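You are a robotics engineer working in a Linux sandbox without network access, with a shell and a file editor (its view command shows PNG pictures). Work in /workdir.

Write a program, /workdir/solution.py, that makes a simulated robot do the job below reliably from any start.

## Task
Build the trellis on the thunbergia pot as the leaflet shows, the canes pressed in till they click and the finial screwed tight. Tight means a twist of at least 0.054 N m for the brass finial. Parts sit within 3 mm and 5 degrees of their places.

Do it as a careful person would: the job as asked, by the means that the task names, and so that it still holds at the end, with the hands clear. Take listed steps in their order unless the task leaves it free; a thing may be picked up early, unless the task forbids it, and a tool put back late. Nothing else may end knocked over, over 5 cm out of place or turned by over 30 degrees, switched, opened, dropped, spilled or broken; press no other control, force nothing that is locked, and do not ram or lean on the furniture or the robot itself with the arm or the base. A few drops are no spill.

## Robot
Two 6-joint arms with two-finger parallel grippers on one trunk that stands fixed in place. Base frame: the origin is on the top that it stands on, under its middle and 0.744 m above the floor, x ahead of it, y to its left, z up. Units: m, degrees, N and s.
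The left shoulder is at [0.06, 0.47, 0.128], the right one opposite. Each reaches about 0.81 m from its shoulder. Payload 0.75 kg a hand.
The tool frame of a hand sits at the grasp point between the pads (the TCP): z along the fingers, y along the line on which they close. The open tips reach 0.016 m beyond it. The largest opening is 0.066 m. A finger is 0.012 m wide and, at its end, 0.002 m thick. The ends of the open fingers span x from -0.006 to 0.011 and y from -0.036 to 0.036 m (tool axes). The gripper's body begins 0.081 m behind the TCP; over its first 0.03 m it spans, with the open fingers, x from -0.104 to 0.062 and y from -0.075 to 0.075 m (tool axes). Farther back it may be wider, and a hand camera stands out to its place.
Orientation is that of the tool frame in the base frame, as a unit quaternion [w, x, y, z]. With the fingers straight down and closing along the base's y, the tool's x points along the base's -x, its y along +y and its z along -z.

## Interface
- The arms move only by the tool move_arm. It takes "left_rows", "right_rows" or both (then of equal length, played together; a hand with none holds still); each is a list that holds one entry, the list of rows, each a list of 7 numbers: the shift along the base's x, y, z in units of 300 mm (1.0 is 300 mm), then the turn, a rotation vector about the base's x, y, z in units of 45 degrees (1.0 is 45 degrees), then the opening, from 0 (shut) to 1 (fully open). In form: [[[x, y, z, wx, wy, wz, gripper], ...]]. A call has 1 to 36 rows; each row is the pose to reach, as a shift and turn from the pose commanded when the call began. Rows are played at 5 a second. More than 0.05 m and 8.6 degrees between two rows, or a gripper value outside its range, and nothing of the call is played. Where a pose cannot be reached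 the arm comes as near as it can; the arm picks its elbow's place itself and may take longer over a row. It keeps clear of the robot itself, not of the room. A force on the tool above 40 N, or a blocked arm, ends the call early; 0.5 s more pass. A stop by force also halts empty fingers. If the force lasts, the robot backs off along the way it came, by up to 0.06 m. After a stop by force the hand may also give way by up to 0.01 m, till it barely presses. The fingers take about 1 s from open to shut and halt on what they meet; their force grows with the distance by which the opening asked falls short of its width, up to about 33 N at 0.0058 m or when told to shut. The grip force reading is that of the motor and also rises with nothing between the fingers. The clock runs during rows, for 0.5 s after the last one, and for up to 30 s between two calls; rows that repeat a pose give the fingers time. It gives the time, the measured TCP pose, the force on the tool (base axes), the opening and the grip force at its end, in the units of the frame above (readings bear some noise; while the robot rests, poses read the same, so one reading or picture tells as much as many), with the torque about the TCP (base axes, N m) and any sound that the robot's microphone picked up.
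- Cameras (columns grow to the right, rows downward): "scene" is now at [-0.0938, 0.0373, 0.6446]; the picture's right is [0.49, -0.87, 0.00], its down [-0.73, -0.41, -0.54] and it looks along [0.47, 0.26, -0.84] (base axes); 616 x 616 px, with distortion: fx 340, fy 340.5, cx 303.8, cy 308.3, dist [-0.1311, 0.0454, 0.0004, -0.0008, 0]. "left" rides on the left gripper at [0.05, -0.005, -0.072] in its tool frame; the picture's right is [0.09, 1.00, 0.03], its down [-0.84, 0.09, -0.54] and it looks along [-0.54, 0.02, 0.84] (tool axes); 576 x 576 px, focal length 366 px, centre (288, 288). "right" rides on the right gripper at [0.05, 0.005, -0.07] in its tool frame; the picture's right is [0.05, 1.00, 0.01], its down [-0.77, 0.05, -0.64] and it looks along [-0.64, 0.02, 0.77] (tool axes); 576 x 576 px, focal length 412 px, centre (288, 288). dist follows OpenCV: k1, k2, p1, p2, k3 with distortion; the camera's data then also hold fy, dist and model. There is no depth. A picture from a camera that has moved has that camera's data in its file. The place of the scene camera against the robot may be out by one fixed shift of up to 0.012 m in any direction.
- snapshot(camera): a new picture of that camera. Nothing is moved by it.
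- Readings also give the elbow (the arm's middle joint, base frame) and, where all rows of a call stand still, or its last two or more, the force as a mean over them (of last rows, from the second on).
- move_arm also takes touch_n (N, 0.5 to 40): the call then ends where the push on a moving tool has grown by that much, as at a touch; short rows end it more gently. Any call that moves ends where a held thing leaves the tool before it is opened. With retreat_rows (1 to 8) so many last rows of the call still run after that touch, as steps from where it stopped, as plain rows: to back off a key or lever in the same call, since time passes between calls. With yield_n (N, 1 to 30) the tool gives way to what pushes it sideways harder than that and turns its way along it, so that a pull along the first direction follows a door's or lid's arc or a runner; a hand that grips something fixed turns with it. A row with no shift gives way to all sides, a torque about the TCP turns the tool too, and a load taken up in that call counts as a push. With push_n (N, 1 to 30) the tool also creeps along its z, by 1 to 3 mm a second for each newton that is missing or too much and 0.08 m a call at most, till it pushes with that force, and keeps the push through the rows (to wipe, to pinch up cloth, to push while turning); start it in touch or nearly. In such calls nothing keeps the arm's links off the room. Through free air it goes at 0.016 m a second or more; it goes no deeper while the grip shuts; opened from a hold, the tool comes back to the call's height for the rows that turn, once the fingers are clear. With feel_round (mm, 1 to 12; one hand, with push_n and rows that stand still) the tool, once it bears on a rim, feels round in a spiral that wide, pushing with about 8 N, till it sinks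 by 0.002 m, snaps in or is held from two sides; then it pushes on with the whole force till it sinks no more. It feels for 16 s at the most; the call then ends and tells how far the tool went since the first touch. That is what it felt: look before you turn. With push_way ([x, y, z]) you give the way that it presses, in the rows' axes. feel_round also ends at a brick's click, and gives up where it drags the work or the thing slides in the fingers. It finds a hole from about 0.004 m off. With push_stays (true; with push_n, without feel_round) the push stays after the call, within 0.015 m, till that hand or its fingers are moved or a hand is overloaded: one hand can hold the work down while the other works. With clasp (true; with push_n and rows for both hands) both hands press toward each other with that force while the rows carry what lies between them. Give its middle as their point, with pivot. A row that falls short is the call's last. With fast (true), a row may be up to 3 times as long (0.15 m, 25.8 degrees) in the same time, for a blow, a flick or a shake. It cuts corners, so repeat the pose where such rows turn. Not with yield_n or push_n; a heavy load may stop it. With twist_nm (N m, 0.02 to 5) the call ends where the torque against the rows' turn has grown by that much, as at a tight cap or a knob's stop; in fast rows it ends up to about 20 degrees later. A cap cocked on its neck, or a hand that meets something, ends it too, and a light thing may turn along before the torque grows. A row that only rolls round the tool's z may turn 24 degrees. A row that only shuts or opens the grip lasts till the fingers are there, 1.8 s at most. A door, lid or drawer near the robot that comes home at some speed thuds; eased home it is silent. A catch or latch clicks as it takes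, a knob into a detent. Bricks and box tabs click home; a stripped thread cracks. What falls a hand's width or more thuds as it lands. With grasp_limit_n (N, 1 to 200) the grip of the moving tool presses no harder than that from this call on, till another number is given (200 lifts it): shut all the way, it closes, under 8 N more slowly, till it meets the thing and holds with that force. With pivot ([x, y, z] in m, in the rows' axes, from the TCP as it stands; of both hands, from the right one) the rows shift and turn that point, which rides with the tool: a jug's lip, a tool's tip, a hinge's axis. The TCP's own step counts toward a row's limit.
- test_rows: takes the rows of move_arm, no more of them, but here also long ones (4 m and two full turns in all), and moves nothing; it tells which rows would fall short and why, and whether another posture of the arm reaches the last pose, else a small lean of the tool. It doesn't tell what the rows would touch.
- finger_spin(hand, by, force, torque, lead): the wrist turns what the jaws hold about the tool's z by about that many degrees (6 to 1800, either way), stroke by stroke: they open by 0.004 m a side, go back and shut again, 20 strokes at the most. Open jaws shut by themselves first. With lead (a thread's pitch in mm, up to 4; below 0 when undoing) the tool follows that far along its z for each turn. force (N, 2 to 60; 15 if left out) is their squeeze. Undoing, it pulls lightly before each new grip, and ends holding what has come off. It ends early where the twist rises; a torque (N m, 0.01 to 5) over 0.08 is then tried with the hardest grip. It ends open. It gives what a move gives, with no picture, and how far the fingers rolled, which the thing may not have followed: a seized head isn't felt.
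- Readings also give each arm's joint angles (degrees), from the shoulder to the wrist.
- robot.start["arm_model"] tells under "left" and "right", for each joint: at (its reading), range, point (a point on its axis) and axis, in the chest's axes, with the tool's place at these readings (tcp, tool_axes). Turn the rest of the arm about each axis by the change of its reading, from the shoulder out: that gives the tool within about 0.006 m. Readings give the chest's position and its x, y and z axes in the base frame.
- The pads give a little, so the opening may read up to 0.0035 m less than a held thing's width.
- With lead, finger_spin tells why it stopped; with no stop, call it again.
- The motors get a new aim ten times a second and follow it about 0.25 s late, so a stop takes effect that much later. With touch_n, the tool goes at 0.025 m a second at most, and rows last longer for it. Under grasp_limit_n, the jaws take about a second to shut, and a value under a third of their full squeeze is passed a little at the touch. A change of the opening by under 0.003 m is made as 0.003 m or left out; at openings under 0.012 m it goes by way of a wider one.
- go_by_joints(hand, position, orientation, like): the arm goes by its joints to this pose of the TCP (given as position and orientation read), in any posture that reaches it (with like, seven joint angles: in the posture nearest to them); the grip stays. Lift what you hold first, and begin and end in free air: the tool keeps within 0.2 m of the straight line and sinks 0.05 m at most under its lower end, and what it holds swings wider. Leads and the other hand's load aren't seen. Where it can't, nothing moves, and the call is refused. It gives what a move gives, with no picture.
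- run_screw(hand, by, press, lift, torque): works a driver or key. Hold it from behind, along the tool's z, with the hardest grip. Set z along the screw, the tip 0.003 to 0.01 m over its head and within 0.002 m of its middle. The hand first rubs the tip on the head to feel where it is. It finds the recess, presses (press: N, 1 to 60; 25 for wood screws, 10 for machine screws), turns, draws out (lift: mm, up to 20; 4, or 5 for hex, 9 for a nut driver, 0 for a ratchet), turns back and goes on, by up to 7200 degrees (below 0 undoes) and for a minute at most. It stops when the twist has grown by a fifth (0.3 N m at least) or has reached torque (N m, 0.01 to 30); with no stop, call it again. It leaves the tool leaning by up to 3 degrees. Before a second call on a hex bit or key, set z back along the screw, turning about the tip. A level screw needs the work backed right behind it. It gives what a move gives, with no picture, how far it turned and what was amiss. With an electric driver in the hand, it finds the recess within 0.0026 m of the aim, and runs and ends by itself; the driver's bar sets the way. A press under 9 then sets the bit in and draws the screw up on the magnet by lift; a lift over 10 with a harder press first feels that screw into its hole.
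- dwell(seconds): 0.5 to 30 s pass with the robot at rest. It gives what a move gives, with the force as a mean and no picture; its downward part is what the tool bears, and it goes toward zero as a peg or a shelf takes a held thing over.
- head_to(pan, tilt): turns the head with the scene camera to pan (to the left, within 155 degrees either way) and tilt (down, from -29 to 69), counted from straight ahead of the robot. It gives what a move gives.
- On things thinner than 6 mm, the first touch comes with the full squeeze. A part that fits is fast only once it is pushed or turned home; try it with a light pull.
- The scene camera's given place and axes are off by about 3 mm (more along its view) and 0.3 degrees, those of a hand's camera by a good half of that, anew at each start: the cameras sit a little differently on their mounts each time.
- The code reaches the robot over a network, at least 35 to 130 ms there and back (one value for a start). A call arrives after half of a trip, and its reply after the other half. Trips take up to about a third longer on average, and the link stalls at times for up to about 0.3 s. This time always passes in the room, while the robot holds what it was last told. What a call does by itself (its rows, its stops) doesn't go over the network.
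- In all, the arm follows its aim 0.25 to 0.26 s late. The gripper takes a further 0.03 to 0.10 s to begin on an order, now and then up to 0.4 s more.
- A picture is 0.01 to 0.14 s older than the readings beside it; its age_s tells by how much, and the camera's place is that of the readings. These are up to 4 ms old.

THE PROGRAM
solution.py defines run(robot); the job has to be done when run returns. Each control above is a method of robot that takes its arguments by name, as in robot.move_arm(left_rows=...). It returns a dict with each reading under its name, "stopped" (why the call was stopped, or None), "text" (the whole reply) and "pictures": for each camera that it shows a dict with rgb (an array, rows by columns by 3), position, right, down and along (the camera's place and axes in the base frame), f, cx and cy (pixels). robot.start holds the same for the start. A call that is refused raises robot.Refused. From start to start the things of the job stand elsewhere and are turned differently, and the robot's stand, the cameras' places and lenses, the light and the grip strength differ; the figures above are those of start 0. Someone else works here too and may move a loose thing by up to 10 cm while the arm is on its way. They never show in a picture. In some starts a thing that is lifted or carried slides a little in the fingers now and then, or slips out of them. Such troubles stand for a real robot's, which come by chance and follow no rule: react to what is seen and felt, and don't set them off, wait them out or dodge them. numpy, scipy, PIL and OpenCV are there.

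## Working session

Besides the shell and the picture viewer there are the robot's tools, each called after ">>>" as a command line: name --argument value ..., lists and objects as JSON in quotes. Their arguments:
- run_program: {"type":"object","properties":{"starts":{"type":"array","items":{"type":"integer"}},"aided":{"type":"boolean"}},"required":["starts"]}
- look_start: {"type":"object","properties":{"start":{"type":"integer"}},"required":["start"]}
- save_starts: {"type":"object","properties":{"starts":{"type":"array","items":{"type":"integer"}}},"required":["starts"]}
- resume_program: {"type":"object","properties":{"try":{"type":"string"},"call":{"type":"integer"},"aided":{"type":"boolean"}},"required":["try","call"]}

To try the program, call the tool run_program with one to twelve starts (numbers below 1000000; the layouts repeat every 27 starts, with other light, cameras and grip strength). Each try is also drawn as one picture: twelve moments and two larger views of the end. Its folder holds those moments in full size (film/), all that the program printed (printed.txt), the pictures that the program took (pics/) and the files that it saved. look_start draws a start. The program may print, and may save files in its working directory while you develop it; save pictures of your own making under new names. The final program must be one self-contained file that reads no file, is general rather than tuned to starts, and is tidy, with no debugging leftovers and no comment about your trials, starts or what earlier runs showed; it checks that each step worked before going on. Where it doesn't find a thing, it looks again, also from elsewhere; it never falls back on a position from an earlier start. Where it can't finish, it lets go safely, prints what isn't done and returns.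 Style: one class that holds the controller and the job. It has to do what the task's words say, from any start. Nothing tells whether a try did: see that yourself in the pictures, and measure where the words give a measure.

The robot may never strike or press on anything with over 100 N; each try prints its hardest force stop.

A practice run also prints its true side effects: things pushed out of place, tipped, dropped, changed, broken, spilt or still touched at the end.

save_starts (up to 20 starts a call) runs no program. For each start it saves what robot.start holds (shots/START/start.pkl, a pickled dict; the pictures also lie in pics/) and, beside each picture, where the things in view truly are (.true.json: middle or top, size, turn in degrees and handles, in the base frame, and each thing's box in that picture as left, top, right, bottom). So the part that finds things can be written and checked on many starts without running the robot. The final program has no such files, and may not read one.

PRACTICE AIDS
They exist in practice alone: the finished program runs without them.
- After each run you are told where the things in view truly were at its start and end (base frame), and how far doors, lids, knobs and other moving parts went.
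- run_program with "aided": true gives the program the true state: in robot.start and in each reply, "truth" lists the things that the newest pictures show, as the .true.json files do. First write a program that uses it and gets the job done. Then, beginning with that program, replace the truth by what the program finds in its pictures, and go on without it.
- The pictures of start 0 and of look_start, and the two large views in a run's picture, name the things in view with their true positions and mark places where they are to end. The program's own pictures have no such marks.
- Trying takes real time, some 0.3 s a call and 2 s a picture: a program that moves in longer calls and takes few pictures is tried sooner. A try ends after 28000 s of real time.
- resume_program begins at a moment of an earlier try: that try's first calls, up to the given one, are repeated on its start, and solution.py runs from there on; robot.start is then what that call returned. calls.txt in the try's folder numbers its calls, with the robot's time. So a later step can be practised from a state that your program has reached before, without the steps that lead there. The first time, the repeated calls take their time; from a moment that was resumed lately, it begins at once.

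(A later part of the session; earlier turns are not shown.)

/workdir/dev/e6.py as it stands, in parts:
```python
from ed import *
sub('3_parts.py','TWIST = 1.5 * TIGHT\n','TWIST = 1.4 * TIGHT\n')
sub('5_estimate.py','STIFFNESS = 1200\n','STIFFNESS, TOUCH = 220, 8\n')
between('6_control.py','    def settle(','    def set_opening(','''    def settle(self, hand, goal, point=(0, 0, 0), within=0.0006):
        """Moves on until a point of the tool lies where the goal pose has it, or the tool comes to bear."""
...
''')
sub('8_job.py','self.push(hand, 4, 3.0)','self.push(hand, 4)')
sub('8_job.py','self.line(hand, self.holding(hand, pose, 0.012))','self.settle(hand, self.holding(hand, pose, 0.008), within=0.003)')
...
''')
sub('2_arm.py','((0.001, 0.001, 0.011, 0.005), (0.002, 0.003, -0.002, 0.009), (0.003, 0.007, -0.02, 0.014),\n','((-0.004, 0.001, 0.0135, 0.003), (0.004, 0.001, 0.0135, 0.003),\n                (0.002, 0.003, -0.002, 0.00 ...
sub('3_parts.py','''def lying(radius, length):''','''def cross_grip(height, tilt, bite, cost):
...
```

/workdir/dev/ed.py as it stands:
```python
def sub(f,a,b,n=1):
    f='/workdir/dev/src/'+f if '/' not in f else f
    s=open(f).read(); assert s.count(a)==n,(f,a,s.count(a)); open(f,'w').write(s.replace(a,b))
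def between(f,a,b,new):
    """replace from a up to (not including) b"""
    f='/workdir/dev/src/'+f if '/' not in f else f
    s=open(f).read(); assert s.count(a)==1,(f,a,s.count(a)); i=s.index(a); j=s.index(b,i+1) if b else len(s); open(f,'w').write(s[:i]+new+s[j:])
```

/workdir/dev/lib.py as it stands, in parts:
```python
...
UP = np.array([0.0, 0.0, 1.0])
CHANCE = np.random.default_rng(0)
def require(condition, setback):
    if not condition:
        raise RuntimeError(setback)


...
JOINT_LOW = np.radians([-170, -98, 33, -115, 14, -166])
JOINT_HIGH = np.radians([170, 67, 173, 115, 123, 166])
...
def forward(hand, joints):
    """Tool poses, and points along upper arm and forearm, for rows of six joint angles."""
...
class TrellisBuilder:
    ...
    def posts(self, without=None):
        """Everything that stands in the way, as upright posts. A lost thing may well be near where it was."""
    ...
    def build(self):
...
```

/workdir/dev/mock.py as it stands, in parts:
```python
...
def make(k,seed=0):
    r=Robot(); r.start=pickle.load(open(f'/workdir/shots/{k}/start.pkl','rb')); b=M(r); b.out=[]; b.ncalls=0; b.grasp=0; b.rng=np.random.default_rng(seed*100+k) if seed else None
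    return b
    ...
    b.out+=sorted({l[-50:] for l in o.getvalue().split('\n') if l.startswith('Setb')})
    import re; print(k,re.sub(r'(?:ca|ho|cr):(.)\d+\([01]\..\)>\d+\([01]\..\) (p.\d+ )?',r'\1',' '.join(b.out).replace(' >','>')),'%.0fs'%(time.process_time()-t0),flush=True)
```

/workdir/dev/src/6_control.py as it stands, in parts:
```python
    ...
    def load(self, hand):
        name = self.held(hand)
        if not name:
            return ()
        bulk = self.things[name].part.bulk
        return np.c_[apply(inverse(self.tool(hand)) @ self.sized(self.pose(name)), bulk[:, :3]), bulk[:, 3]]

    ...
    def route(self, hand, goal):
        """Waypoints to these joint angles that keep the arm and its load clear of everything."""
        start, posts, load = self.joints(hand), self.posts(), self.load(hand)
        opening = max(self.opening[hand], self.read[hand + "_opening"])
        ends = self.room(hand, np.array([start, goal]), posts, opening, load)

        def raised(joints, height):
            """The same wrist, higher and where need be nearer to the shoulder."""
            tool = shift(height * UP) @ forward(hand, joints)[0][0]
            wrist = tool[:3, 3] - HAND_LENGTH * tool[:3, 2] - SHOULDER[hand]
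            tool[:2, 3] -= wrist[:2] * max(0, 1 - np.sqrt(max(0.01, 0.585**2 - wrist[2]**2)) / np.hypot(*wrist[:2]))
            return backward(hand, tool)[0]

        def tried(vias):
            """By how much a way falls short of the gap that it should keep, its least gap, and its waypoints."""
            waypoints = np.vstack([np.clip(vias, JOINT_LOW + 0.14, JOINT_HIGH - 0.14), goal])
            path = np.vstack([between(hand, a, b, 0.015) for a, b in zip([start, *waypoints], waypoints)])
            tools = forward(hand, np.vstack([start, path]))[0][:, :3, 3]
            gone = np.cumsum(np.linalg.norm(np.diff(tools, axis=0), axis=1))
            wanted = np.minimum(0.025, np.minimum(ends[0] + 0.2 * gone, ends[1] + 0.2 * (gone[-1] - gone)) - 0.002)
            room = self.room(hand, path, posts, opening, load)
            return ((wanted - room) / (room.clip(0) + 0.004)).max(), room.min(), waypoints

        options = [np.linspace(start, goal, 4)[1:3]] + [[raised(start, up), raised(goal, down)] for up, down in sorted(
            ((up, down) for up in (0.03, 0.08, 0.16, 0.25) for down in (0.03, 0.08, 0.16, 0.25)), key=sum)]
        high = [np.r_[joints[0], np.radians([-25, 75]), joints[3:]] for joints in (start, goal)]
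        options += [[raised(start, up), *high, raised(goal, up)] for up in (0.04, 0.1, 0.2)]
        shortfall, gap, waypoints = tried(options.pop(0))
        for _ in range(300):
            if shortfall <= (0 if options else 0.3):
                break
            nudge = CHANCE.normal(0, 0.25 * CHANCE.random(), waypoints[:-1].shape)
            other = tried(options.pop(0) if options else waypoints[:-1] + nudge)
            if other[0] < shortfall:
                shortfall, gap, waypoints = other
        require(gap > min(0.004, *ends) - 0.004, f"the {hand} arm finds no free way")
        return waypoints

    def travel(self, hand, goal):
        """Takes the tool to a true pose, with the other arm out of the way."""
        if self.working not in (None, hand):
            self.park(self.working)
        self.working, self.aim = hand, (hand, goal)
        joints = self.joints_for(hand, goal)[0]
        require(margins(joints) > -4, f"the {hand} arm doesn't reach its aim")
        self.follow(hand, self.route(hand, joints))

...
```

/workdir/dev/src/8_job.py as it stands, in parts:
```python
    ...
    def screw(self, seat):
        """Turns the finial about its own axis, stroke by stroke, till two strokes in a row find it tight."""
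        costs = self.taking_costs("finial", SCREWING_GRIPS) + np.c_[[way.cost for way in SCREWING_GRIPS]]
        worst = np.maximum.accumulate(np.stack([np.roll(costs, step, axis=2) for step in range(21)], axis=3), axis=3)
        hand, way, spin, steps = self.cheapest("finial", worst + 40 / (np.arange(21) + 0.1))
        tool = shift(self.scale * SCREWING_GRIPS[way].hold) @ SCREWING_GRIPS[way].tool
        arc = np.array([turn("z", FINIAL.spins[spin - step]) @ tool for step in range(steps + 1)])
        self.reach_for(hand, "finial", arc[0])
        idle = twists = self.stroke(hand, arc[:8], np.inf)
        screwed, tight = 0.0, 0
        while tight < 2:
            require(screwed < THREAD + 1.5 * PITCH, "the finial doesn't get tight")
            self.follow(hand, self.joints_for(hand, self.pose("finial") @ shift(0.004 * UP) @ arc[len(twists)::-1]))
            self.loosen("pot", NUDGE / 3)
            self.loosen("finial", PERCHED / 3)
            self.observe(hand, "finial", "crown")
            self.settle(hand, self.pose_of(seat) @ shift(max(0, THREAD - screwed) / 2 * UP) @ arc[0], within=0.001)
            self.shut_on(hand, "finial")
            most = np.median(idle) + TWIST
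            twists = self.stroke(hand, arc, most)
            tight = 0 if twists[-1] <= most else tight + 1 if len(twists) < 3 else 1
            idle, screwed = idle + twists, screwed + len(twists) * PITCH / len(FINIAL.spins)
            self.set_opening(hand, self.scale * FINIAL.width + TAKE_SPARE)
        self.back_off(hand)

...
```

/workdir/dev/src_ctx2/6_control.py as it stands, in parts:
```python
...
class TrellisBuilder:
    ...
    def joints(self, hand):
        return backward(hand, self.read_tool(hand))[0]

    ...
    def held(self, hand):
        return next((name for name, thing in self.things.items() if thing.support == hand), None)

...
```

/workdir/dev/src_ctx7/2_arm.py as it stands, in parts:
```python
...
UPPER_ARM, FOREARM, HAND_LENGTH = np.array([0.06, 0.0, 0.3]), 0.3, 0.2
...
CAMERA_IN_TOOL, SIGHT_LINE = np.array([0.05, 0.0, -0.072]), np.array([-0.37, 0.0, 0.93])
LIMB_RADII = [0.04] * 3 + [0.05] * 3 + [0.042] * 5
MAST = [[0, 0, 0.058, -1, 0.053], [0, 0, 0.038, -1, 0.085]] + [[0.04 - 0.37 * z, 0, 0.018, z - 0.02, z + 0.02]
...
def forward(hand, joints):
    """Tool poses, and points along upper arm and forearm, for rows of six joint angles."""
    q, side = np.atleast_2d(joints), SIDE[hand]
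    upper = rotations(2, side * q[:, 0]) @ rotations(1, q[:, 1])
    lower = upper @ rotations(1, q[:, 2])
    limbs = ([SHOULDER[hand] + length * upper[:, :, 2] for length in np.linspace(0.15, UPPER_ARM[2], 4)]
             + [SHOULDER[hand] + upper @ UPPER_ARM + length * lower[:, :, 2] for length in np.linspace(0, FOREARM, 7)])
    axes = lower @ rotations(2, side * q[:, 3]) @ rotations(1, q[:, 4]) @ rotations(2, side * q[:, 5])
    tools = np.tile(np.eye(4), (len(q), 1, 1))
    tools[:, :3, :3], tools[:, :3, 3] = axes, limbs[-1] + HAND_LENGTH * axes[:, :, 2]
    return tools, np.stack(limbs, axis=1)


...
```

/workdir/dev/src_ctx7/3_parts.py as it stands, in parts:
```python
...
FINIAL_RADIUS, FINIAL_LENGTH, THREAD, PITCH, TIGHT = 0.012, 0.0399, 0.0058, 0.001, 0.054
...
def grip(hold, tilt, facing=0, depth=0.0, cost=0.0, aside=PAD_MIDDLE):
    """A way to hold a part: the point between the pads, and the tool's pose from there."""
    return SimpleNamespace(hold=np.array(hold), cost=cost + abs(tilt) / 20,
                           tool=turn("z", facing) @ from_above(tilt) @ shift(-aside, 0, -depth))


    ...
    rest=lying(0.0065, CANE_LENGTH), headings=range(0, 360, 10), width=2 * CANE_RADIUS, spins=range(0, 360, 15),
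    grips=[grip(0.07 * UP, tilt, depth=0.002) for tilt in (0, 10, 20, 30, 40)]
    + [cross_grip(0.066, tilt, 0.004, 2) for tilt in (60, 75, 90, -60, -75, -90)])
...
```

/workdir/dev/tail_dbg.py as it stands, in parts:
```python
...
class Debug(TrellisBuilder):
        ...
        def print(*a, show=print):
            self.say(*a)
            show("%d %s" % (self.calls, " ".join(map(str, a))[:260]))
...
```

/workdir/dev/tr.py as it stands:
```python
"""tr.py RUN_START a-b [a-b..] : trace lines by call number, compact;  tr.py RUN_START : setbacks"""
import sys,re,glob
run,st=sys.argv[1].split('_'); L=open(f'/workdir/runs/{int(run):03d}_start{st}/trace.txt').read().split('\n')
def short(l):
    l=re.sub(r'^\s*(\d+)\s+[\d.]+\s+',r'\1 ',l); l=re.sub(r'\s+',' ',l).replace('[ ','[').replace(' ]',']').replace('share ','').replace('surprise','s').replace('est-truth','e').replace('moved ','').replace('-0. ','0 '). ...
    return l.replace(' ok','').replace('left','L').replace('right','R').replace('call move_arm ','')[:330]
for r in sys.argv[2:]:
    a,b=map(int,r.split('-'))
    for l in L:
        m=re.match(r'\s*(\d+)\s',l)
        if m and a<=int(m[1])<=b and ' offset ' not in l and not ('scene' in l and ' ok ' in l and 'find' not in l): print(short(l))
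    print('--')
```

```bash
cd /workdir/dev; cat > e7.py <<'EOF'
from ed import *
between('6_control.py','        def tried(vias):','    def travel(self','''        def tried(vias):
            """A way's cost, by its length and the gaps that it keeps; its least gap; its waypoints."""
            waypoints = np.vstack([np.clip(vias, JOINT_LOW + 0.14, JOINT_HIGH - 0.14), goal])
            path = np.vstack([start, *(between(hand, a, b, 0.015) for a, b in zip([start, *waypoints], waypoints))])
            gone = np.cumsum(np.linalg.norm(np.diff(forward(hand, path)[0][:, :3, 3], axis=0), axis=1))
            length = gone[-1] + 0.1 * np.linalg.norm(np.diff(path, axis=0), axis=1).sum()
            wanted = np.minimum(0.028, np.minimum(ends[0] + 0.2 * gone, ends[1] + 0.2 * (gone[-1] - gone)) - 0.002)
            room = self.room(hand, path[1:], posts, opening, load)
            shortfall = (wanted - room).clip(0) / (room.clip(0) + 0.004)
            return SimpleNamespace(cost=length + shortfall.max() + shortfall.mean(), gap=room.min(), points=waypoints)

        heights = (0.03, 0.08, 0.16, 0.25)
        high = [np.r_[joints[0], np.radians([-25, 75]), joints[3:]] for joints in (start, goal)]
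        options = ([np.linspace(start, goal, 4)[1:3]] + [[raised(start, up), *high, raised(goal, up)] for up in heights]
                   + [[raised(start, up), raised(goal, down)] for up in heights for down in heights])
        way = min(map(tried, options), key=lambda way: way.cost)
        for count in range(300):
            if count < 30 or way.gap < min(0.012, *ends) - 0.003:
                vias = CHANCE.normal(way.points[:-1], 0.2 * CHANCE.random()**2)
                way = min(way, tried(vias), key=lambda way: way.cost)
        require(way.gap > min(0.004, *ends) - 0.004, f"the {hand} arm finds no free way")
        return way.points

''')
sub('6_control.py','"""Waypoints to these joint angles that keep','"""Waypoints of a short way to these joint angles that keeps')
sub('8_job.py','screwed < THREAD + 1.5 * PITCH','screwed < THREAD + 3 * PITCH')
sub('3_parts.py','grip(0.07 * UP, tilt, depth=0.002) for tilt','grip(0.07 * UP, tilt, depth=0.002, cost=2 * (tilt > 30)) for tilt')
EOF
python3 e7.py; ./build.sh tail_dbg.py; python3 - <<'EOF'
import re
s=open('mock.py').read()
s=s.replace("        return w\n","        z=forward(hand,path)[0][:,2,3]; s.hs.append((z.max()-max(z[0],z[-1]),bool(s.held(hand)),z.max()))\n        return w\n").replace("b.out=[]; b.ncalls","b.out=[]; b.hs=[]; b.ncalls").replace("'%.0fs'%(time.process_time()-t0)","'%.0fs'%(time.process_time()-t0),'over %.0f/%.0f'%(1e3*np.mean([h[0] for h in b.hs if h[1]]),1e3*max(h[0] for h in b.hs))")
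open('mock.py','w').write(s)
EOF
OMP_NUM_THREADS=1 python3 mock.py "range(0,27,2)" > o0.txt 2>&1 & OMP_NUM_THREADS=1 python3 mock.py "range(1,27,2)" > o1.txt 2>&1; wait; cat o0.txt o1.txt | sort -n | sed 's/fi[-0-9].*arc84//' | cut -c1-220 | tr '\n' ';'; python3 - <<'EOF'
import pickle
L=pickle.load(open('/workdir/runs/030_start22/log.pkl','rb'))
print(L[-1][4][3], L[-1][4][-1])
EOF
```

```text
0 LLLLLLLLLL 30s over 52/254;1 LLLLLLLLLL 24s over 39/97;2 LLLLLLLLLL 30s over 38/142;3 LLLLLLLLLL 24s over 54/211;4 LLLLLLLLRL 25s over 38/139;5 ca:R20(0.1)>20(2.0) pR20 LLRLRLLRL 26s over 51/127;6 LLLLLLLLLL 22s over 55/185;7 RLLRLRLLRL 26s over 58/144;8 LLLLLLLLLL 25s over 45/195;9 LLLRLRLLRL 26s over 53/193;10 LLLLLLLLLL 24s over 33/142;11 LLLLLLLLLL 23s over 47/171;12 RRRRLRRRRL 25s over 53/183;13 LLLLLLLLLL 23s over 54/264;14 LLRRLLLRRL 26s over 44/123;15 RLLRLRLLRL 26s over 43/166;16 LLLRLLLLRL 25s over 46/163;17 LLLLLLLLLL 23s over 38/111;18 LLLLLLLLLL 23s over 48/160;19 LLRRLLLRRL 25s over 37/182;20 LLLLLLLLLL 30s over 99/587;21 LLLLLLLLLL 23s over 72/232;22 LLLLLLLLLL 23s over 66/192;23 RLLRLRLLRL 27s over 54/192;24 LLLLLLLLLL 24s over 93/340;25 LLLLLLLLLL 24s over 36/99;26 LLLLLLLLLL 24s over 26/112;{'name': 'trellis cane', 'centre': [0.232, 0.047, 0.001], 'size': [0.012, 0.012, 0.087], 'yaw': -158.0, 'tilt': 90, 'foot_top_z': [-0.006, 0.008]} {'name': 'brass finial', 'centre': [0.332, 0.105, 0.078], 'size': [0.024, 0.024, 0.04], 'yaw': -10.0, 'tilt': 121, 'foot_top_z': [0.058, 0.099]}
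```

```bash
cd /workdir/dev; cat > t54.py <<'EOF'
from mock import *
import mock
class N(M):
    def route(s,hand,goal):
        w=super().route(hand,goal)
        if s.hs[-1][0]>.25:
            path=np.vstack([s.joints(hand)]+[between(hand,a,b,.015) for a,b in zip([s.joints(hand),*w],w)]); op=max(s.opening[hand],s.read[hand+'_opening'])
            r=s.room(hand,path,s.posts(),op,s.load(hand))
            print(hand,s.held(hand),np.round(s.hs[-1][0],2),(forward(hand,path[[0,-1]])[0][:,:3,3]*1e3).round().tolist()); print(np.degrees(np.vstack([s.joints(hand),w])).round().tolist()); print((r[:12]*1e3).round(),(r[-12:]*1e3).round())
        return w
mock.M=N
for k in eval(sys.argv[1]): make(k).build()
EOF
OMP_NUM_THREADS=1 python3 t54.py "(20,24,13)"
```

```text
left cane 0 0.25 [[150.0, 17.0, 118.0], [419.0, 89.0, 182.0]]
[[79.0, 22.0, 81.0, 0.0, 77.0, -11.0], [76.0, 22.0, 76.0, -2.0, 83.0, -13.0], [47.0, 6.0, 41.0, -4.0, 113.0, 47.0], [47.0, 37.0, 44.0, -0.0, 100.0, 47.0]]
[23. 23. 23. 23. 23. 23. 23. 24. 24. 24. 24. 24.] [23. 23. 22. 21. 21. 20. 19. 19. 17. 13. 14. 15.]
left finial 0.47 [[-51.0, 74.0, 63.0], [440.0, 290.0, 59.0]]
[[111.0, 9.0, 114.0, -16.0, 42.0, 6.0], [119.0, -17.0, 104.0, 6.0, 78.0, -3.0], [100.0, -26.0, 83.0, -23.0, 68.0, 7.0], [47.0, -27.0, 78.0, -7.0, 58.0, 82.0], [17.0, 29.0, 79.0, -22.0, 98.0, 79.0], [32.0, 17.0, 102.0, -17.0, 59.0, 86.0]]
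[ 9. 10.  9.  9. 11. 12. 13. 14. 17. 19. 21. 24.] [20. 20. 20. 21. 21. 22. 22. 23. 23. 24. 24. 25.]
The trellis is built.
left cane 0 0.34 [[152.0, -12.0, 112.0], [445.0, 52.0, 172.0]]
[[75.0, 28.0, 73.0, 10.0, 79.0, -92.0], [71.0, 22.0, 63.0, 16.0, 87.0, -80.0], [40.0, -5.0, 49.0, -17.0, 91.0, 31.0], [48.0, 40.0, 40.0, -3.0, 90.0, 18.0]]
[20. 20. 21. 21. 21. 22. 22. 22. 23. 23. 23. 24.] [22. 21. 21. 20. 19. 19. 18. 18. 17. 15. 14. 13.]
right finial 0.31 [[329.0, -107.0, 59.0], [380.0, 82.0, 312.0]]
[[53.0, 30.0, 79.0, 1.0, 80.0, 5.0], [51.0, 30.0, 72.0, -6.0, 88.0, 5.0], [50.0, -24.0, 75.0, -2.0, 76.0, 1.0], [84.0, -24.0, 81.0, -80.0, 56.0, 85.0], [75.0, 29.0, 56.0, -73.0, 59.0, 75.0], [75.0, 32.0, 59.0, -79.0, 57.0, 85.0]]
[ 7.  9. 11. 13. 16. 16. 17. 19. 22. 23. 24. 24.] [25. 25. 24. 23. 22. 22. 21. 20. 19. 19. 19. 17.]
The trellis is built.
The trellis is built.
```

```bash
cd /workdir/dev; cat > e7.py <<'EOF'
from ed import *
sub('2_arm.py','LIMB_RADII = [0.04] * 3','LIMB_RADII = [0.04] * 2')
sub('2_arm.py','np.linspace(0.15, UPPER_ARM[2], 4)','np.linspace(0.19, UPPER_ARM[2], 3)')
sub('6_control.py','np.minimum(0.028,','np.minimum(0.025,')
EOF
python3 e7.py; ./build.sh tail_dbg.py; OMP_NUM_THREADS=1 python3 mock.py "range(0,27,2)" > o0.txt 2>&1 & OMP_NUM_THREADS=1 python3 mock.py "range(1,27,2)" > o1.txt 2>&1; wait; cat o0.txt o1.txt | sort -n | sed 's/fi[-0-9].*arc84//' | cut -c1-220 | tr '\n' ';'
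```

```text
0 LLLLLLLLLL 29s over 60/292;1 LLLLLLLLLL 23s over 32/97;2 LLLLLLLLLL 30s over 35/99;3 LLLLLLLLLL 25s over 28/93;4 LLLLLLLLRL 25s over 23/90;5 ca:R20(0.1)>20(2.0) pR20 LLRLRLLRL 26s over 40/197;6 LLLLLLLLLL 23s over 51/118;7 RLLRLRLLRL 26s over 39/113;8 LLLLLLLLLL 25s over 49/92;9 LLLRLRLLRL 25s over 53/159;10 LLLLLLLLLL 22s over 35/78;11 LLLLLLLLLL 23s over 68/321;12 RRRRLRRRRL 24s over 30/96;13 LLLLLLLLLL 23s over 46/263;14 LLRRLLLRRL 27s over 34/111;15 RLLRLRLLRL 28s over 49/174;16 LLLRLLLLRL 26s over 48/92;17 LLLLLLLLLL 26s over 54/92;18 LLLLLLLLLL 21s over 55/166;19 LLRRLLLRRL 25s over 36/93;20 LLLLLLLLLL 29s over 90/565;21 LLLLLLLLLL 22s over 37/106;22 LLLLLLLLLL 22s over 33/174;23 RLLRLRLLRL 26s over 35/121;24 LLLLLLLLLL 23s over 60/253;25 LLLLLLLLLL 22s over 44/119;26 LLLLLLLLLL 22s over 33/104;
```

>>> run_program --starts '[34,41,42,43,46,47,48,49,50,51,52,53]' --aided true

```text
start 34: the program ran to its end; ended at 1344 s after 816 calls; force stops 0; side effects: none; picture: runs/033_start34/film.png
truly, at the start (base frame, m): thunbergia pot middle [0.255, 0.042, 0.084], turned -95.0 degrees; trellis hoop middle [0.022, 0.267, 0.011], turned -9.0 degrees; trellis crown middle [0.247, 0.352, 0.027], turned -10.0 degrees; trellis cane middle [0.057, -0.164, 0.043], turned 138.0 degrees; trellis cane middle [0.113, -0.156, 0.043], turned 19.0 degrees; trellis cane middle [0.169, -0.148, 0.043], turned 169.0 degrees; trellis cane middle [0.224, -0.14, 0.043], turned 44.0 degrees; trellis cane middle [0.065, -0.22, 0.043], turned -71.0 degrees; trellis cane middle [0.121, -0.212, 0.043], turned 91.0 degrees; trellis cane middle [0.177, -0.204, 0.043], turned -96.0 degrees; trellis cane middle [0.233, -0.195, 0.043], turned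 133.0 degrees; brass finial middle [0.328, -0.082, 0.008], turned -56.0 degrees; leaflet middle [0.501, 0.423, 0.119], turned -92.0 degrees; cane block middle [0.145, -0.18, 0.007], turned -82.0 degrees
truly, at the end (base frame, m): thunbergia pot middle [0.256, 0.043, 0.084], turned -105.0 degrees; trellis hoop middle [0.256, 0.043, 0.15], turned -16.0 degrees; trellis crown middle [0.256, 0.043, 0.252], turned 164.0 degrees; trellis cane middle [0.311, 0.074, 0.192], turned 134.0 degrees; trellis cane middle [0.311, 0.074, 0.106], turned -46.0 degrees; trellis cane middle [0.224, 0.098, 0.106], turned 178.0 degrees; trellis cane middle [0.225, 0.098, 0.192], turned 71.0 degrees; trellis cane middle [0.288, -0.013, 0.106], turned 109.0 degrees; trellis cane middle [0.201, 0.011, 0.106], turned 154.0 degrees; trellis cane middle [0.2, 0.011, 0.192], turned -6.0 degrees; trellis cane middle [0.287, -0.013, 0.192], turned -177.0 degrees; brass finial middle [0.256, 0.043, 0.291], turned 147.0 degrees; cane block middle [0.145, -0.178, 0.007], turned -82.0 degrees; leaflet middle [0.501, 0.423, 0.119], turned -92.0 degrees
400 Setback with the finial on the crown: the finial didn't go in
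816 The trellis is built.

start 41: the program ran to its end; ended at 1420 s after 856 calls; force stops 0; side effects: none; picture: runs/033_start41/film.png
truly, at the start (base frame, m): thunbergia pot middle [0.272, 0.108, 0.083], turned -124.0 degrees; trellis hoop middle [0.176, 0.322, 0.008], turned -151.0 degrees; trellis crown middle [0.411, 0.397, 0.024], turned 129.0 degrees; trellis cane middle [0.214, -0.176, 0.041], turned 85.0 degrees; trellis cane middle [0.27, -0.16, 0.041], turned -37.0 degrees; trellis cane middle [0.327, -0.145, 0.041], turned -102.0 degrees; trellis cane middle [0.383, -0.13, 0.041], turned 162.0 degrees; trellis cane middle [0.23, -0.232, 0.041], turned 72.0 degrees; trellis cane middle [0.286, -0.216, 0.041], turned 93.0 degrees; trellis cane middle [0.342, -0.201, 0.041], turned -40.0 degrees; trellis cane middle [0.398, -0.186, 0.041], turned 56.0 degrees; brass finial middle [0.121, -0.038, 0.004], turned 159.0 degrees; cane block middle [0.306, -0.181, 0.003], turned -75.0 degrees
truly, at the end (base frame, m): thunbergia pot middle [0.273, 0.11, 0.083], turned -133.0 degrees; trellis hoop middle [0.273, 0.11, 0.151], turned -133.0 degrees; trellis crown middle [0.273, 0.11, 0.256], turned -134.0 degrees; trellis cane middle [0.339, 0.112, 0.194], turned -53.0 degrees; trellis cane middle [0.271, 0.176, 0.194], turned -172.0 degrees; trellis cane middle [0.275, 0.045, 0.194], turned -5.0 degrees; trellis cane middle [0.207, 0.109, 0.194], turned 4.0 degrees; trellis cane middle [0.275, 0.045, 0.105], turned -99.0 degrees; trellis cane middle [0.207, 0.108, 0.105], turned -64.0 degrees; brass finial middle [0.273, 0.11, 0.296], turned -122.0 degrees; cane block middle [0.306, -0.18, 0.003], turned -75.0 degrees
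392 Setback with the crown on the canes: the crown slipped out of the left hand
856 The trellis is built.

start 42: the program ran to its end; ended at 1293 s after 749 calls; force stops 0; side effects: none; picture: runs/033_start42/film.png
truly, at the start (base frame, m): thunbergia pot middle [0.153, 0.061, 0.086], turned 84.0 degrees; trellis hoop middle [0.037, 0.283, 0.012], turned 96.0 degrees; trellis crown middle [0.311, 0.415, 0.028], turned 129.0 degrees; trellis cane middle [0.05, -0.143, 0.044], turned 136.0 degrees; trellis cane middle [0.105, -0.128, 0.044], turned -107.0 degrees; trellis cane middle [0.16, -0.112, 0.044], turned -157.0 degrees; trellis cane middle [0.214, -0.097, 0.044], turned -27.0 degrees; trellis cane middle [0.066, -0.198, 0.044], turned -37.0 degrees; trellis cane middle [0.12, -0.183, 0.044], turned -6.0 degrees; trellis cane middle [0.175, -0.167, 0.044], turned 151.0 degrees; trellis cane middle [0.23, -0.151, 0.044], turned -135.0 degrees; brass finial middle [0.334, -0.007, 0.008], turned 83.0 degrees; cane block middle [0.14, -0.147, 0.007], turned -74.0 degrees
truly, at the end (base frame, m): thunbergia pot middle [0.151, 0.064, 0.086], turned 82.0 degrees; trellis hoop middle [0.151, 0.064, 0.153], turned 171.0 degrees; trellis crown middle [0.151, 0.064, 0.255], turned -9.0 degrees; trellis cane middle [0.113, 0.115, 0.194], turned 103.0 degrees; trellis cane middle [0.203, 0.102, 0.194], turned -118.0 degrees; trellis cane middle [0.112, 0.115, 0.107], turned -120.0 degrees; trellis cane middle [0.203, 0.102, 0.107], turned -86.0 degrees; trellis cane middle [0.189, 0.012, 0.194], turned 30.0 degrees; trellis cane middle [0.19, 0.012, 0.107], turned 62.0 degrees; trellis cane middle [0.099, 0.025, 0.194], turned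 -108.0 degrees; trellis cane middle [0.1, 0.025, 0.107], turned -129.0 degrees; brass finial middle [0.151, 0.064, 0.295], turned 134.0 degrees; cane block middle [0.14, -0.145, 0.007], turned -74.0 degrees; leaflet middle [0.544, 0.413, 0.128], turned -90.0 degrees
341 Setback with the crown on the canes: the crown doesn't show where it was
749 The trellis is built.

start 43: the program ran to its end; ended at 1186 s after 693 calls; force stops 0; side effects: none; picture: runs/033_start43/film.png
truly, at the start (base frame, m): thunbergia pot middle [0.244, 0.106, 0.083], turned -64.0 degrees; trellis hoop middle [0.105, 0.272, 0.01], turned 164.0 degrees; trellis crown middle [0.314, 0.27, 0.025], turned -175.0 degrees; trellis cane middle [0.195, -0.054, 0.042], turned 7.0 degrees; trellis cane middle [0.251, -0.06, 0.042], turned -147.0 degrees; trellis cane middle [0.308, -0.066, 0.042], turned -41.0 degrees; trellis cane middle [0.364, -0.073, 0.042], turned 60.0 degrees; trellis cane middle [0.189, -0.11, 0.042], turned -173.0 degrees; trellis cane middle [0.245, -0.117, 0.042], turned -40.0 degrees; trellis cane middle [0.302, -0.123, 0.042], turned -102.0 degrees; trellis cane middle [0.358, -0.129, 0.042], turned 153.0 degrees; brass finial middle [0.028, 0.091, 0.006], turned 46.0 degrees; cane block middle [0.276, -0.091, 0.005], turned -96.0 degrees; leaflet middle [0.516, 0.492, 0.123], turned -92.0 degrees
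truly, at the end (base frame, m): thunbergia pot middle [0.244, 0.106, 0.083], turned -64.0 degrees; trellis hoop middle [0.244, 0.106, 0.15], turned 115.0 degrees; trellis crown middle [0.244, 0.106, 0.252], turned -66.0 degrees; trellis cane middle [0.305, 0.085, 0.105], turned -59.0 degrees; trellis cane middle [0.184, 0.128, 0.105], turned -3.0 degrees; trellis cane middle [0.222, 0.046, 0.191], turned 23.0 degrees; trellis cane middle [0.304, 0.084, 0.191], turned -151.0 degrees; trellis cane middle [0.266, 0.166, 0.191], turned -57.0 degrees; trellis cane middle [0.184, 0.128, 0.191], turned -71.0 degrees; trellis cane middle [0.223, 0.046, 0.105], turned 86.0 degrees; brass finial middle [0.244, 0.106, 0.292], turned -82.0 degrees; leaflet middle [0.516, 0.492, 0.123], turned -92.0 degrees
347 Setback with the finial on the crown: no hand gets at the finial
693 The trellis is built.

start 46: the program ran to its end; ended at 1498 s after 878 calls; force stops 0; side effects: none; picture: runs/033_start46/film.png
truly, at the start (base frame, m): thunbergia pot middle [0.256, 0.061, 0.083], turned 154.0 degrees; trellis hoop middle [0.234, 0.314, 0.009], turned 170.0 degrees; trellis crown middle [0.451, 0.245, 0.025], turned 155.0 degrees; trellis cane middle [0.155, -0.193, 0.041], turned -6.0 degrees; trellis cane middle [0.202, -0.161, 0.041], turned -138.0 degrees; trellis cane middle [0.249, -0.128, 0.041], turned -170.0 degrees; trellis cane middle [0.296, -0.095, 0.041], turned -18.0 degrees; trellis cane middle [0.188, -0.24, 0.041], turned -59.0 degrees; trellis cane middle [0.235, -0.208, 0.041], turned -162.0 degrees; trellis cane middle [0.282, -0.175, 0.041], turned -115.0 degrees; trellis cane middle [0.329, -0.142, 0.041], turned 68.0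 degrees; brass finial middle [0.416, -0.159, 0.005], turned -134.0 degrees; cane block middle [0.242, -0.168, 0.004], turned -55.0 degrees
truly, at the end (base frame, m): thunbergia pot middle [0.257, 0.06, 0.083], turned 151.0 degrees; trellis hoop middle [0.257, 0.06, 0.15], turned -29.0 degrees; trellis crown middle [0.257, 0.06, 0.253], turned 60.0 degrees; trellis cane middle [0.24, 0.122, 0.192], turned 71.0 degrees; trellis cane middle [0.32, 0.077, 0.192], turned -69.0 degrees; trellis cane middle [0.239, 0.122, 0.105], turned -124.0 degrees; trellis cane middle [0.275, -0.003, 0.192], turned 30.0 degrees; trellis cane middle [0.195, 0.042, 0.192], turned 3.0 degrees; trellis cane middle [0.195, 0.042, 0.105], turned 114.0 degrees; brass finial middle [0.257, 0.06, 0.293], turned -97.0 degrees; cane block middle [0.242, -0.168, 0.004], turned -55.0 degrees
59 Setback with the second cane in the pot: the cane 5 didn't go in
878 The trellis is built.

start 47: the program ran to its end; ended at 1575 s after 970 calls; force stops 0; side effects: none; picture: runs/033_start47/film.png
truly, at the start (base frame, m): thunbergia pot middle [0.356, 0.092, 0.088], turned 135.0 degrees; trellis hoop middle [0.372, 0.544, 0.011], turned 141.0 degrees; trellis crown middle [0.531, 0.302, 0.028], turned 142.0 degrees; trellis cane middle [0.063, 0.183, 0.045], turned 39.0 degrees; trellis cane middle [0.108, 0.145, 0.045], turned -136.0 degrees; trellis cane middle [0.153, 0.106, 0.045], turned -140.0 degrees; trellis cane middle [0.197, 0.068, 0.045], turned 17.0 degrees; trellis cane middle [0.025, 0.139, 0.045], turned -180.0 degrees; trellis cane middle [0.07, 0.1, 0.045], turned 36.0 degrees; trellis cane middle [0.114, 0.062, 0.045], turned 5.0 degrees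; trellis cane middle [0.159, 0.023, 0.045], turned 132.0 degrees; brass finial middle [-0.044, 0.064, 0.008], turned -125.0 degrees; leaflet middle [0.7, 0.112, 0.137], turned -140.0 degrees
truly, at the end (base frame, m): thunbergia pot middle [0.353, 0.095, 0.088], turned 126.0 degrees; trellis hoop middle [0.353, 0.095, 0.157], turned -54.0 degrees; trellis crown middle [0.353, 0.095, 0.263], turned 35.0 degrees; trellis cane middle [0.288, 0.106, 0.2], turned 24.0 degrees; trellis cane middle [0.288, 0.105, 0.11], turned -72.0 degrees; trellis cane middle [0.343, 0.029, 0.11], turned 108.0 degrees; trellis cane middle [0.364, 0.161, 0.2], turned 9.0 degrees; trellis cane middle [0.343, 0.029, 0.2], turned -61.0 degrees; trellis cane middle [0.419, 0.084, 0.2], turned 167.0 degrees; trellis cane middle [0.364, 0.161, 0.11], turned 71.0 degrees; brass finial middle [0.353, 0.095, 0.304], turned 119.0 degrees
375 Setback with the finial on the crown: the left arm fell short of its aim
429 Setback with the finial on the crown: the finial didn't go in
970 The trellis is built.

start 48: the program ran to its end; ended at 1417 s after 914 calls; force stops 0; side effects: none; picture: runs/033_start48/film.png
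truly, at the start (base frame, m): thunbergia pot middle [0.342, 0.101, 0.09], turned 134.0 degrees; trellis hoop middle [0.307, 0.506, 0.013], turned 5.0 degrees; trellis crown middle [0.521, 0.181, 0.029], turned 54.0 degrees; trellis cane middle [0.189, 0.115, 0.047], turned 60.0 degrees; trellis cane middle [0.216, 0.062, 0.047], turned -110.0 degrees; trellis cane middle [0.243, 0.009, 0.047], turned 18.0 degrees; trellis cane middle [0.269, -0.044, 0.047], turned -40.0 degrees; trellis cane middle [0.136, 0.088, 0.047], turned 126.0 degrees; trellis cane middle [0.163, 0.035, 0.047], turned -57.0 degrees; trellis cane middle [0.19, -0.018, 0.047], turned -15.0 degrees; trellis cane middle [0.217, -0.071, 0.047], turned -32.0 degrees; brass finial middle [0.015, 0.205, 0.009], turned -105.0 degrees; cane block middle [0.203, 0.022, 0.008], turned -153.0 degrees; leaflet middle [0.747, 0.109, 0.137], turned -139.0 degrees
truly, at the end (base frame, m): thunbergia pot middle [0.341, 0.103, 0.09], turned 135.0 degrees; trellis hoop middle [0.341, 0.103, 0.159], turned -135.0 degrees; trellis crown middle [0.341, 0.103, 0.266], turned 44.0 degrees; trellis cane middle [0.274, 0.103, 0.112], turned -14.0 degrees; trellis cane middle [0.34, 0.036, 0.203], turned -125.0 degrees; trellis cane middle [0.341, 0.036, 0.112], turned 100.0 degrees; trellis cane middle [0.274, 0.104, 0.203], turned -7.0 degrees; trellis cane middle [0.341, 0.17, 0.112], turned 171.0 degrees; trellis cane middle [0.341, 0.17, 0.203], turned -11.0 degrees; trellis cane middle [0.408, 0.103, 0.203], turned -21.0 degrees; brass finial middle [0.341, 0.103, 0.309], turned 154.0 degrees
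914 The trellis is built.

start 49: the program ran to its end; ended at 1453 s after 916 calls; force stops 0; side effects: none; picture: runs/033_start49/film.png
truly, at the start (base frame, m): thunbergia pot middle [0.378, 0.149, 0.087], turned -116.0 degrees; trellis hoop middle [0.488, 0.45, 0.01], turned -99.0 degrees; trellis crown middle [0.623, 0.258, 0.027], turned 126.0 degrees; trellis cane middle [0.055, 0.19, 0.044], turned -122.0 degrees; trellis cane middle [0.099, 0.151, 0.044], turned -64.0 degrees; trellis cane middle [0.143, 0.111, 0.044], turned 104.0 degrees; trellis cane middle [0.187, 0.071, 0.044], turned 107.0 degrees; trellis cane middle [0.015, 0.146, 0.044], turned 179.0 degrees; trellis cane middle [0.059, 0.107, 0.044], turned 111.0 degrees; trellis cane middle [0.103, 0.067, 0.044], turned -50.0 degrees; trellis cane middle [0.147, 0.027, 0.044], turned 12.0 degrees; brass finial middle [0.241, 0.108, 0.007], turned 65.0 degrees
truly, at the end (base frame, m): thunbergia pot middle [0.377, 0.15, 0.087], turned -117.0 degrees; trellis hoop middle [0.377, 0.15, 0.157], turned -27.0 degrees; trellis crown middle [0.377, 0.15, 0.264], turned 152.0 degrees; trellis cane middle [0.441, 0.171, 0.201], turned -148.0 degrees; trellis cane middle [0.357, 0.214, 0.201], turned 10.0 degrees; trellis cane middle [0.398, 0.086, 0.11], turned 19.0 degrees; trellis cane middle [0.313, 0.129, 0.11], turned 50.0 degrees; trellis cane middle [0.398, 0.086, 0.201], turned 150.0 degrees; trellis cane middle [0.313, 0.13, 0.201], turned 177.0 degrees; trellis cane middle [0.356, 0.214, 0.11], turned 44.0 degrees; brass finial middle [0.377, 0.15, 0.305], turned -119.0 degrees; cane block middle [0.101, 0.11, 0.005], turned -132.0 degrees
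130 Setback with the fourth cane in the pot: the cane 5 didn't go in
916 The trellis is built.

start 50: the program ran to its end; ended at 1317 s after 772 calls; force stops 0; side effects: none; picture: runs/033_start50/film.png
truly, at the start (base frame, m): thunbergia pot middle [0.261, 0.058, 0.091], turned -102.0 degrees; trellis hoop middle [0.249, 0.26, 0.013], turned -3.0 degrees; trellis crown middle [0.423, 0.36, 0.03], turned 20.0 degrees; trellis cane middle [0.137, -0.091, 0.047], turned -120.0 degrees; trellis cane middle [0.197, -0.094, 0.047], turned -4.0 degrees; trellis cane middle [0.256, -0.096, 0.047], turned 22.0 degrees; trellis cane middle [0.316, -0.099, 0.047], turned -63.0 degrees; trellis cane middle [0.134, -0.151, 0.047], turned -75.0 degrees; trellis cane middle [0.194, -0.153, 0.047], turned -73.0 degrees; trellis cane middle [0.254, -0.156, 0.047], turned -138.0 degrees; trellis cane middle [0.314, -0.158, 0.047], turned -155.0 degrees; brass finial middle [0.356, -0.22, 0.01], turned 125.0 degrees; cane block middle [0.225, -0.125, 0.008], turned -92.0 degrees
truly, at the end (base frame, m): thunbergia pot middle [0.261, 0.061, 0.091], turned -111.0 degrees; trellis hoop middle [0.261, 0.061, 0.161], turned -111.0 degrees; trellis crown middle [0.261, 0.061, 0.269], turned -112.0 degrees; trellis cane middle [0.322, 0.089, 0.114], turned 160.0 degrees; trellis cane middle [0.233, 0.123, 0.114], turned 8.0 degrees; trellis cane middle [0.288, -0.001, 0.205], turned -58.0 degrees; trellis cane middle [0.289, 0.0, 0.114], turned -83.0 degrees; trellis cane middle [0.323, 0.089, 0.205], turned -32.0 degrees; trellis cane middle [0.233, 0.123, 0.205], turned -11.0 degrees; trellis cane middle [0.199, 0.033, 0.114], turned -161.0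 degrees; trellis cane middle [0.199, 0.034, 0.205], turned 119.0 degrees; brass finial middle [0.261, 0.061, 0.31], turned -123.0 degrees; cane block middle [0.225, -0.124, 0.008], turned -94.0 degrees
772 The trellis is built.

start 51: the program ran to its end; ended at 1001 s after 524 calls; force stops 0; side effects: none; picture: runs/033_start51/film.png
truly, at the start (base frame, m): thunbergia pot middle [0.382, 0.081, 0.08], turned -165.0 degrees; trellis hoop middle [0.249, 0.24, 0.007], turned 43.0 degrees; trellis crown middle [0.435, 0.443, 0.023], turned -50.0 degrees; trellis cane middle [0.118, 0.159, 0.039], turned 84.0 degrees; trellis cane middle [0.145, 0.11, 0.039], turned 1.0 degrees; trellis cane middle [0.171, 0.061, 0.039], turned 164.0 degrees; trellis cane middle [0.198, 0.012, 0.039], turned -126.0 degrees; trellis cane middle [0.069, 0.132, 0.039], turned -27.0 degrees; trellis cane middle [0.096, 0.083, 0.039], turned -18.0 degrees; trellis cane middle [0.122, 0.034, 0.039], turned -161.0 degrees; trellis cane middle [0.149, -0.015, 0.039], turned 72.0 degrees; brass finial middle [0.326, -0.108, 0.004], turned -4.0 degrees; cane block middle [0.134, 0.072, 0.003], turned -152.0 degrees
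truly, at the end (base frame, m): thunbergia pot middle [0.382, 0.081, 0.08], turned -166.0 degrees; trellis hoop middle [0.382, 0.081, 0.145], turned -76.0 degrees; trellis crown middle [0.382, 0.08, 0.246], turned 104.0 degrees; trellis cane middle [0.414, 0.135, 0.186], turned 49.0 degrees; trellis cane middle [0.414, 0.135, 0.101], turned 75.0 degrees; trellis cane middle [0.328, 0.114, 0.101], turned 115.0 degrees; trellis cane middle [0.436, 0.048, 0.101], turned 55.0 degrees; trellis cane middle [0.327, 0.113, 0.186], turned -42.0 degrees; trellis cane middle [0.349, 0.027, 0.186], turned 82.0 degrees; trellis cane middle [0.436, 0.048, 0.186], turned -69.0 degrees; trellis cane middle [0.349, 0.027, 0.101], turned 134.0 degrees; brass finial middle [0.142, -0.096, 0.004], turned -44.0 degrees
32 Setback with the first cane in the pot: the cane 4 didn't go in
440 Setback with the finial on the crown: the crown doesn't show where it was
449 Setback with the finial on the crown: the crown doesn't show where it was
458 Setback with the finial on the crown: the crown doesn't show where it was
467 Setback with the finial on the crown: the crown doesn't show where it was
476 Setback with the finial on the crown: the crown doesn't show where it was
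484 Setback with the finial on the crown: the crown doesn't show where it was
492 Setback with the finial on the crown: the crown doesn't show where it was
500 Setback with the finial on the crown: the crown doesn't show where it was
508 Setback with the finial on the crown: the crown doesn't show where it was
516 Setback with the finial on the crown: the crown doesn't show where it was
524 Not done: the finial on the crown

start 52: the program ran to its end; ended at 1189 s after 672 calls; force stops 0; side effects: none; picture: runs/033_start52/film.png
truly, at the start (base frame, m): thunbergia pot middle [0.209, 0.295, 0.086], turned -167.0 degrees; trellis hoop middle [0.38, 0.48, 0.011], turned 131.0 degrees; trellis crown middle [0.527, 0.332, 0.028], turned 82.0 degrees; trellis cane middle [0.051, 0.195, 0.044], turned 54.0 degrees; trellis cane middle [0.094, 0.157, 0.044], turned 0.0 degrees; trellis cane middle [0.136, 0.118, 0.044], turned -112.0 degrees; trellis cane middle [0.179, 0.079, 0.044], turned -168.0 degrees; trellis cane middle [0.012, 0.153, 0.044], turned -75.0 degrees; trellis cane middle [0.055, 0.114, 0.044], turned -170.0 degrees; trellis cane middle [0.097, 0.075, 0.044], turned 128.0 degrees; trellis cane middle [0.14, 0.036, 0.044], turned 143.0 degrees; brass finial middle [0.142, -0.075, 0.008], turned 148.0 degrees
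truly, at the end (base frame, m): thunbergia pot middle [0.205, 0.3, 0.086], turned -172.0 degrees; trellis hoop middle [0.205, 0.299, 0.154], turned 97.0 degrees; trellis crown middle [0.205, 0.299, 0.258], turned 7.0 degrees; trellis cane middle [0.154, 0.34, 0.196], turned 64.0 degrees; trellis cane middle [0.246, 0.351, 0.196], turned 65.0 degrees; trellis cane middle [0.166, 0.248, 0.108], turned -88.0 degrees; trellis cane middle [0.153, 0.339, 0.108], turned 168.0 degrees; trellis cane middle [0.165, 0.248, 0.196], turned -64.0 degrees; trellis cane middle [0.257, 0.259, 0.196], turned -84.0 degrees; trellis cane middle [0.257, 0.26, 0.108], turned 107.0 degrees; brass finial middle [0.205, 0.299, 0.298], turned 62.0 degrees; cane block middle [0.096, 0.118, 0.007], turned -132.0 degrees
672 The trellis is built.

start 53: the program ran to its end; ended at 1109 s after 631 calls; force stops 0; side effects: none; picture: runs/033_start53/film.png
truly, at the start (base frame, m): thunbergia pot middle [0.21, 0.322, 0.091], turned -116.0 degrees; trellis hoop middle [0.504, 0.506, 0.014], turned 39.0 degrees; trellis crown middle [0.43, 0.249, 0.031], turned 118.0 degrees; trellis cane middle [0.125, 0.104, 0.048], turned 107.0 degrees; trellis cane middle [0.161, 0.056, 0.048], turned -103.0 degrees; trellis cane middle [0.198, 0.009, 0.048], turned 20.0 degrees; trellis cane middle [0.234, -0.038, 0.048], turned -120.0 degrees; trellis cane middle [0.078, 0.067, 0.048], turned -47.0 degrees; trellis cane middle [0.114, 0.02, 0.048], turned 163.0 degrees; trellis cane middle [0.15, -0.027, 0.048], turned 157.0 degrees; trellis cane middle [0.187, -0.074, 0.048], turned 73.0 degrees; brass finial middle [0.337, 0.085, 0.011], turned 153.0 degrees
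truly, at the end (base frame, m): thunbergia pot middle [0.207, 0.326, 0.092], turned -116.0 degrees; trellis hoop middle [0.207, 0.326, 0.161], turned -27.0 degrees; trellis crown middle [0.206, 0.326, 0.269], turned 63.0 degrees; trellis cane middle [0.185, 0.39, 0.114], turned -146.0 degrees; trellis cane middle [0.143, 0.304, 0.114], turned -63.0 degrees; trellis cane middle [0.228, 0.262, 0.114], turned -64.0 degrees; trellis cane middle [0.143, 0.305, 0.205], turned -55.0 degrees; trellis cane middle [0.185, 0.39, 0.205], turned -63.0 degrees; trellis cane middle [0.27, 0.347, 0.205], turned -106.0 degrees; trellis cane middle [0.228, 0.262, 0.205], turned 93.0 degrees; brass finial middle [0.206, 0.326, 0.31], turned -102.0 degrees
315 Setback with the finial on the crown: the finial slipped out of the left hand
340 Setback with the finial on the crown: the finial slipped out of the left hand
361 Setback with the finial on the crown: the finial slipped out of the left hand
631 The trellis is built.
```

```bash
cd /workdir/dev; cp -r src src_run033; python3 tr.py 33_53 305-315 330-340 352-361 376-390 | grep -v RECOVER; grep -n "cane 4 slip" -B8 ../runs/028_start3/trace.txt | sed 's/  */ /g' | cut -c1-200 | tail -4
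```

```text
307 v078 L finial 0.86/0.90 n 88 s 1 [0.6 0.7 1.1 0.5 0.1 -0] | e [9.5 -1.4 -3.3] lean 90.0/90
308 settle [0.8 1 1]
310 v079 L finial 0.98 n 139 s 3 [0.5 -0.1 0.1 -0.3 0.2 -0] | e [9.4 -1.3 -3.6] lean 90.1/90
311 settle [0.5 0 -0.2]
312 opening 0.0 -> 22.5 26.9
313 settle [-0.4 1.3 -7.7]
314 v080 L finial 0.97 n 99 s 1 [0.2 -0.1 0.4 -0.1 1 0] | e [8.7 -0.5 -3.9] lean 90.4/89
314 travel L [212 336 331] tilt 71 q [-24 -47 134 71 104 -90]
315 {} STOPPED stopped in row 9 (L hand): the held thing L the tool; the commanded pose is now the measured one | heard: thud F [-0.8, 0.9, -0.5]
315 Setback with the finial on the crown: the finial slipped out of the L hand
--
334 v086 L finial 0.88/0.89 n 92 s 3 [0.3 1.2 6.2 -1.3 0.2 0] | e [10.6 -1.5 -3] lean 90.0/90
335 settle [-0.4 -1.5 -0.3]
337 v087 L finial 0.95 n 145 s 1 [0 -0.3 0.3 0.1 0.1 0] | e [10.8 -1.9 -3] lean 90.1/90
338 settle [0.3 -0.2 0]
339 opening 0.0 -> 22.3 26.8
340 {} STOPPED stopped in row 7 (L hand): the held thing L the tool; the commanded pose is now the measured one | F [-0.4, 1.3, -0.4]
340 settle
340 Setback with the finial on the crown: the finial slipped out of the L hand
--
352 v090 L finial 0.96 n 99 s 2 [0.4 -0.2 2.5 -1.2 0.2 0] | e [7.8 -2.9 -2.9] lean 90.1/90
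353 settle [0.5 -0.3 -0]
355 v091 L finial 0.95 n 144 s 3 [0.8 0.4 -0.1 0.3 -0.1 -0.1] | e [7.8 -2.6 -3.1] lean 90.0/90
356 settle [0.6 0.3 0.2]
357 opening 0.0 -> 22.2 27.8
358 settle [0.4 1 -6.7]
359 v092 L finial 0.97 n 111 s 2 [1 0.2 0.1 0.7 -2.2 0.1] | e [8.2 -2.4 -3.1] lean 88.3/90
359 travel L [500 437 58] tilt 10 q [9 23 92 -11 69 -77]
361 {} STOPPED stopped in row 8 (L hand): the held thing L the tool; the commanded pose is now the measured one | heard: thud F [-0.5, 0.2, 0.6]
361 Setback with the finial on the crown: the finial slipped out of the L hand
--
376 v097 L finial 0.97 n 101 s 2 [-0.3 -0.3 0.6 -0.9 1.6 0] | e [8.8 -1.7 -3] lean 91.9/90
376 travel L [205 327 332] tilt 72 q [109 -44 133 -73 106 91]
379 v098 L finial 0.93 n 99 s 1 [-0.2 0.1 -0.2 0 -0.3 0.1] | e [10.7 -2.3 1.1] lean 0.6/1
379 v098 L hoop FAIL 0.00/0.00/0.00 n 0 s 0 [0 0 0 0 0 0] | e [8.9 -0.7 -3.5] lean 0.1/0
379 v098 L crown 0.75/0.86 n 151 s 3 [1.2 -2.1 3 -0.4 0.3 0.5] | e [9.1 -1.6 -2] lean 0.4/0
380 settle [0.3 -0.1 -0.1]
381 v099 L finial 0.97 n 100 s 0 [-0.1 0 0.1 0 -0.1 0.1] | e [9.6 -1.8 -0.5] lean 0.5/1
381 v099 L hoop FAIL 0.00/0.00/0.00 n 0 s 0 [0 0 0 0 0 -0] | e [9.2 -0.9 -3.3] lean 0.1/0
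381 v099 L crown 0.85/0.84/0.84 n 140 s 2 [-0.2 0.1 0.1 0.1 0.2 -0.1] | e [9.1 -1.6 -1.9] lean 0.5/0
384 settle [1.2 3.2 1.6] [-0.6 -1.5 -0.7] [0.5 0.6 0.6]
386 {'push_n': 4} | F [0.7, 1.1, 4.6]
388 v100 L hoop FAIL 0.00/0.00/0.00 n 0 s 0 [0 0 0 0 0 -0] | e [9.2 -0.9 -3.3] lean 0.1/0
388 v100 L crown 0.83/0.85/0.84 n 408 s 4 [0.7 -1.3 0.4 0 -0.5 -0.3] | e [9.2 -0.9 -1.8] lean 0.3/0
388 v100 L finial 0.92 n 96 s 2 [0.8 -0.1 0.3 0.1 -0.2 0] | e [9.7 -1.1 -0.2] lean 0.2/0
389 opening 31.9 -> 32.5 0.0
390 settle [0 -2.6 0.2]
--
36- 20 48.5 v007 left cane 4 ok share 0.93 n 91 surprise 1 moved [ 0.4 -0. 0.3 -0.1 0.3 -0. ] | est-truth [ 0.6 -0.6 1.6] lean 0.3/0
37- 20 48.5 travel left [420. 128. 181.] tilt 0 q [44. 29. 58. -1. 93. 18.]
38- 21 51.8 call move_arm {} STOPPED stopped in row 9 (left hand): the held thing left the tool; the commanded pose is now the measured one | heard: thud F [0.1, 1.3, -0.5]
39: 21 51.8 Setback with the first cane in the pot: the cane 4 slipped out of the left hand
```

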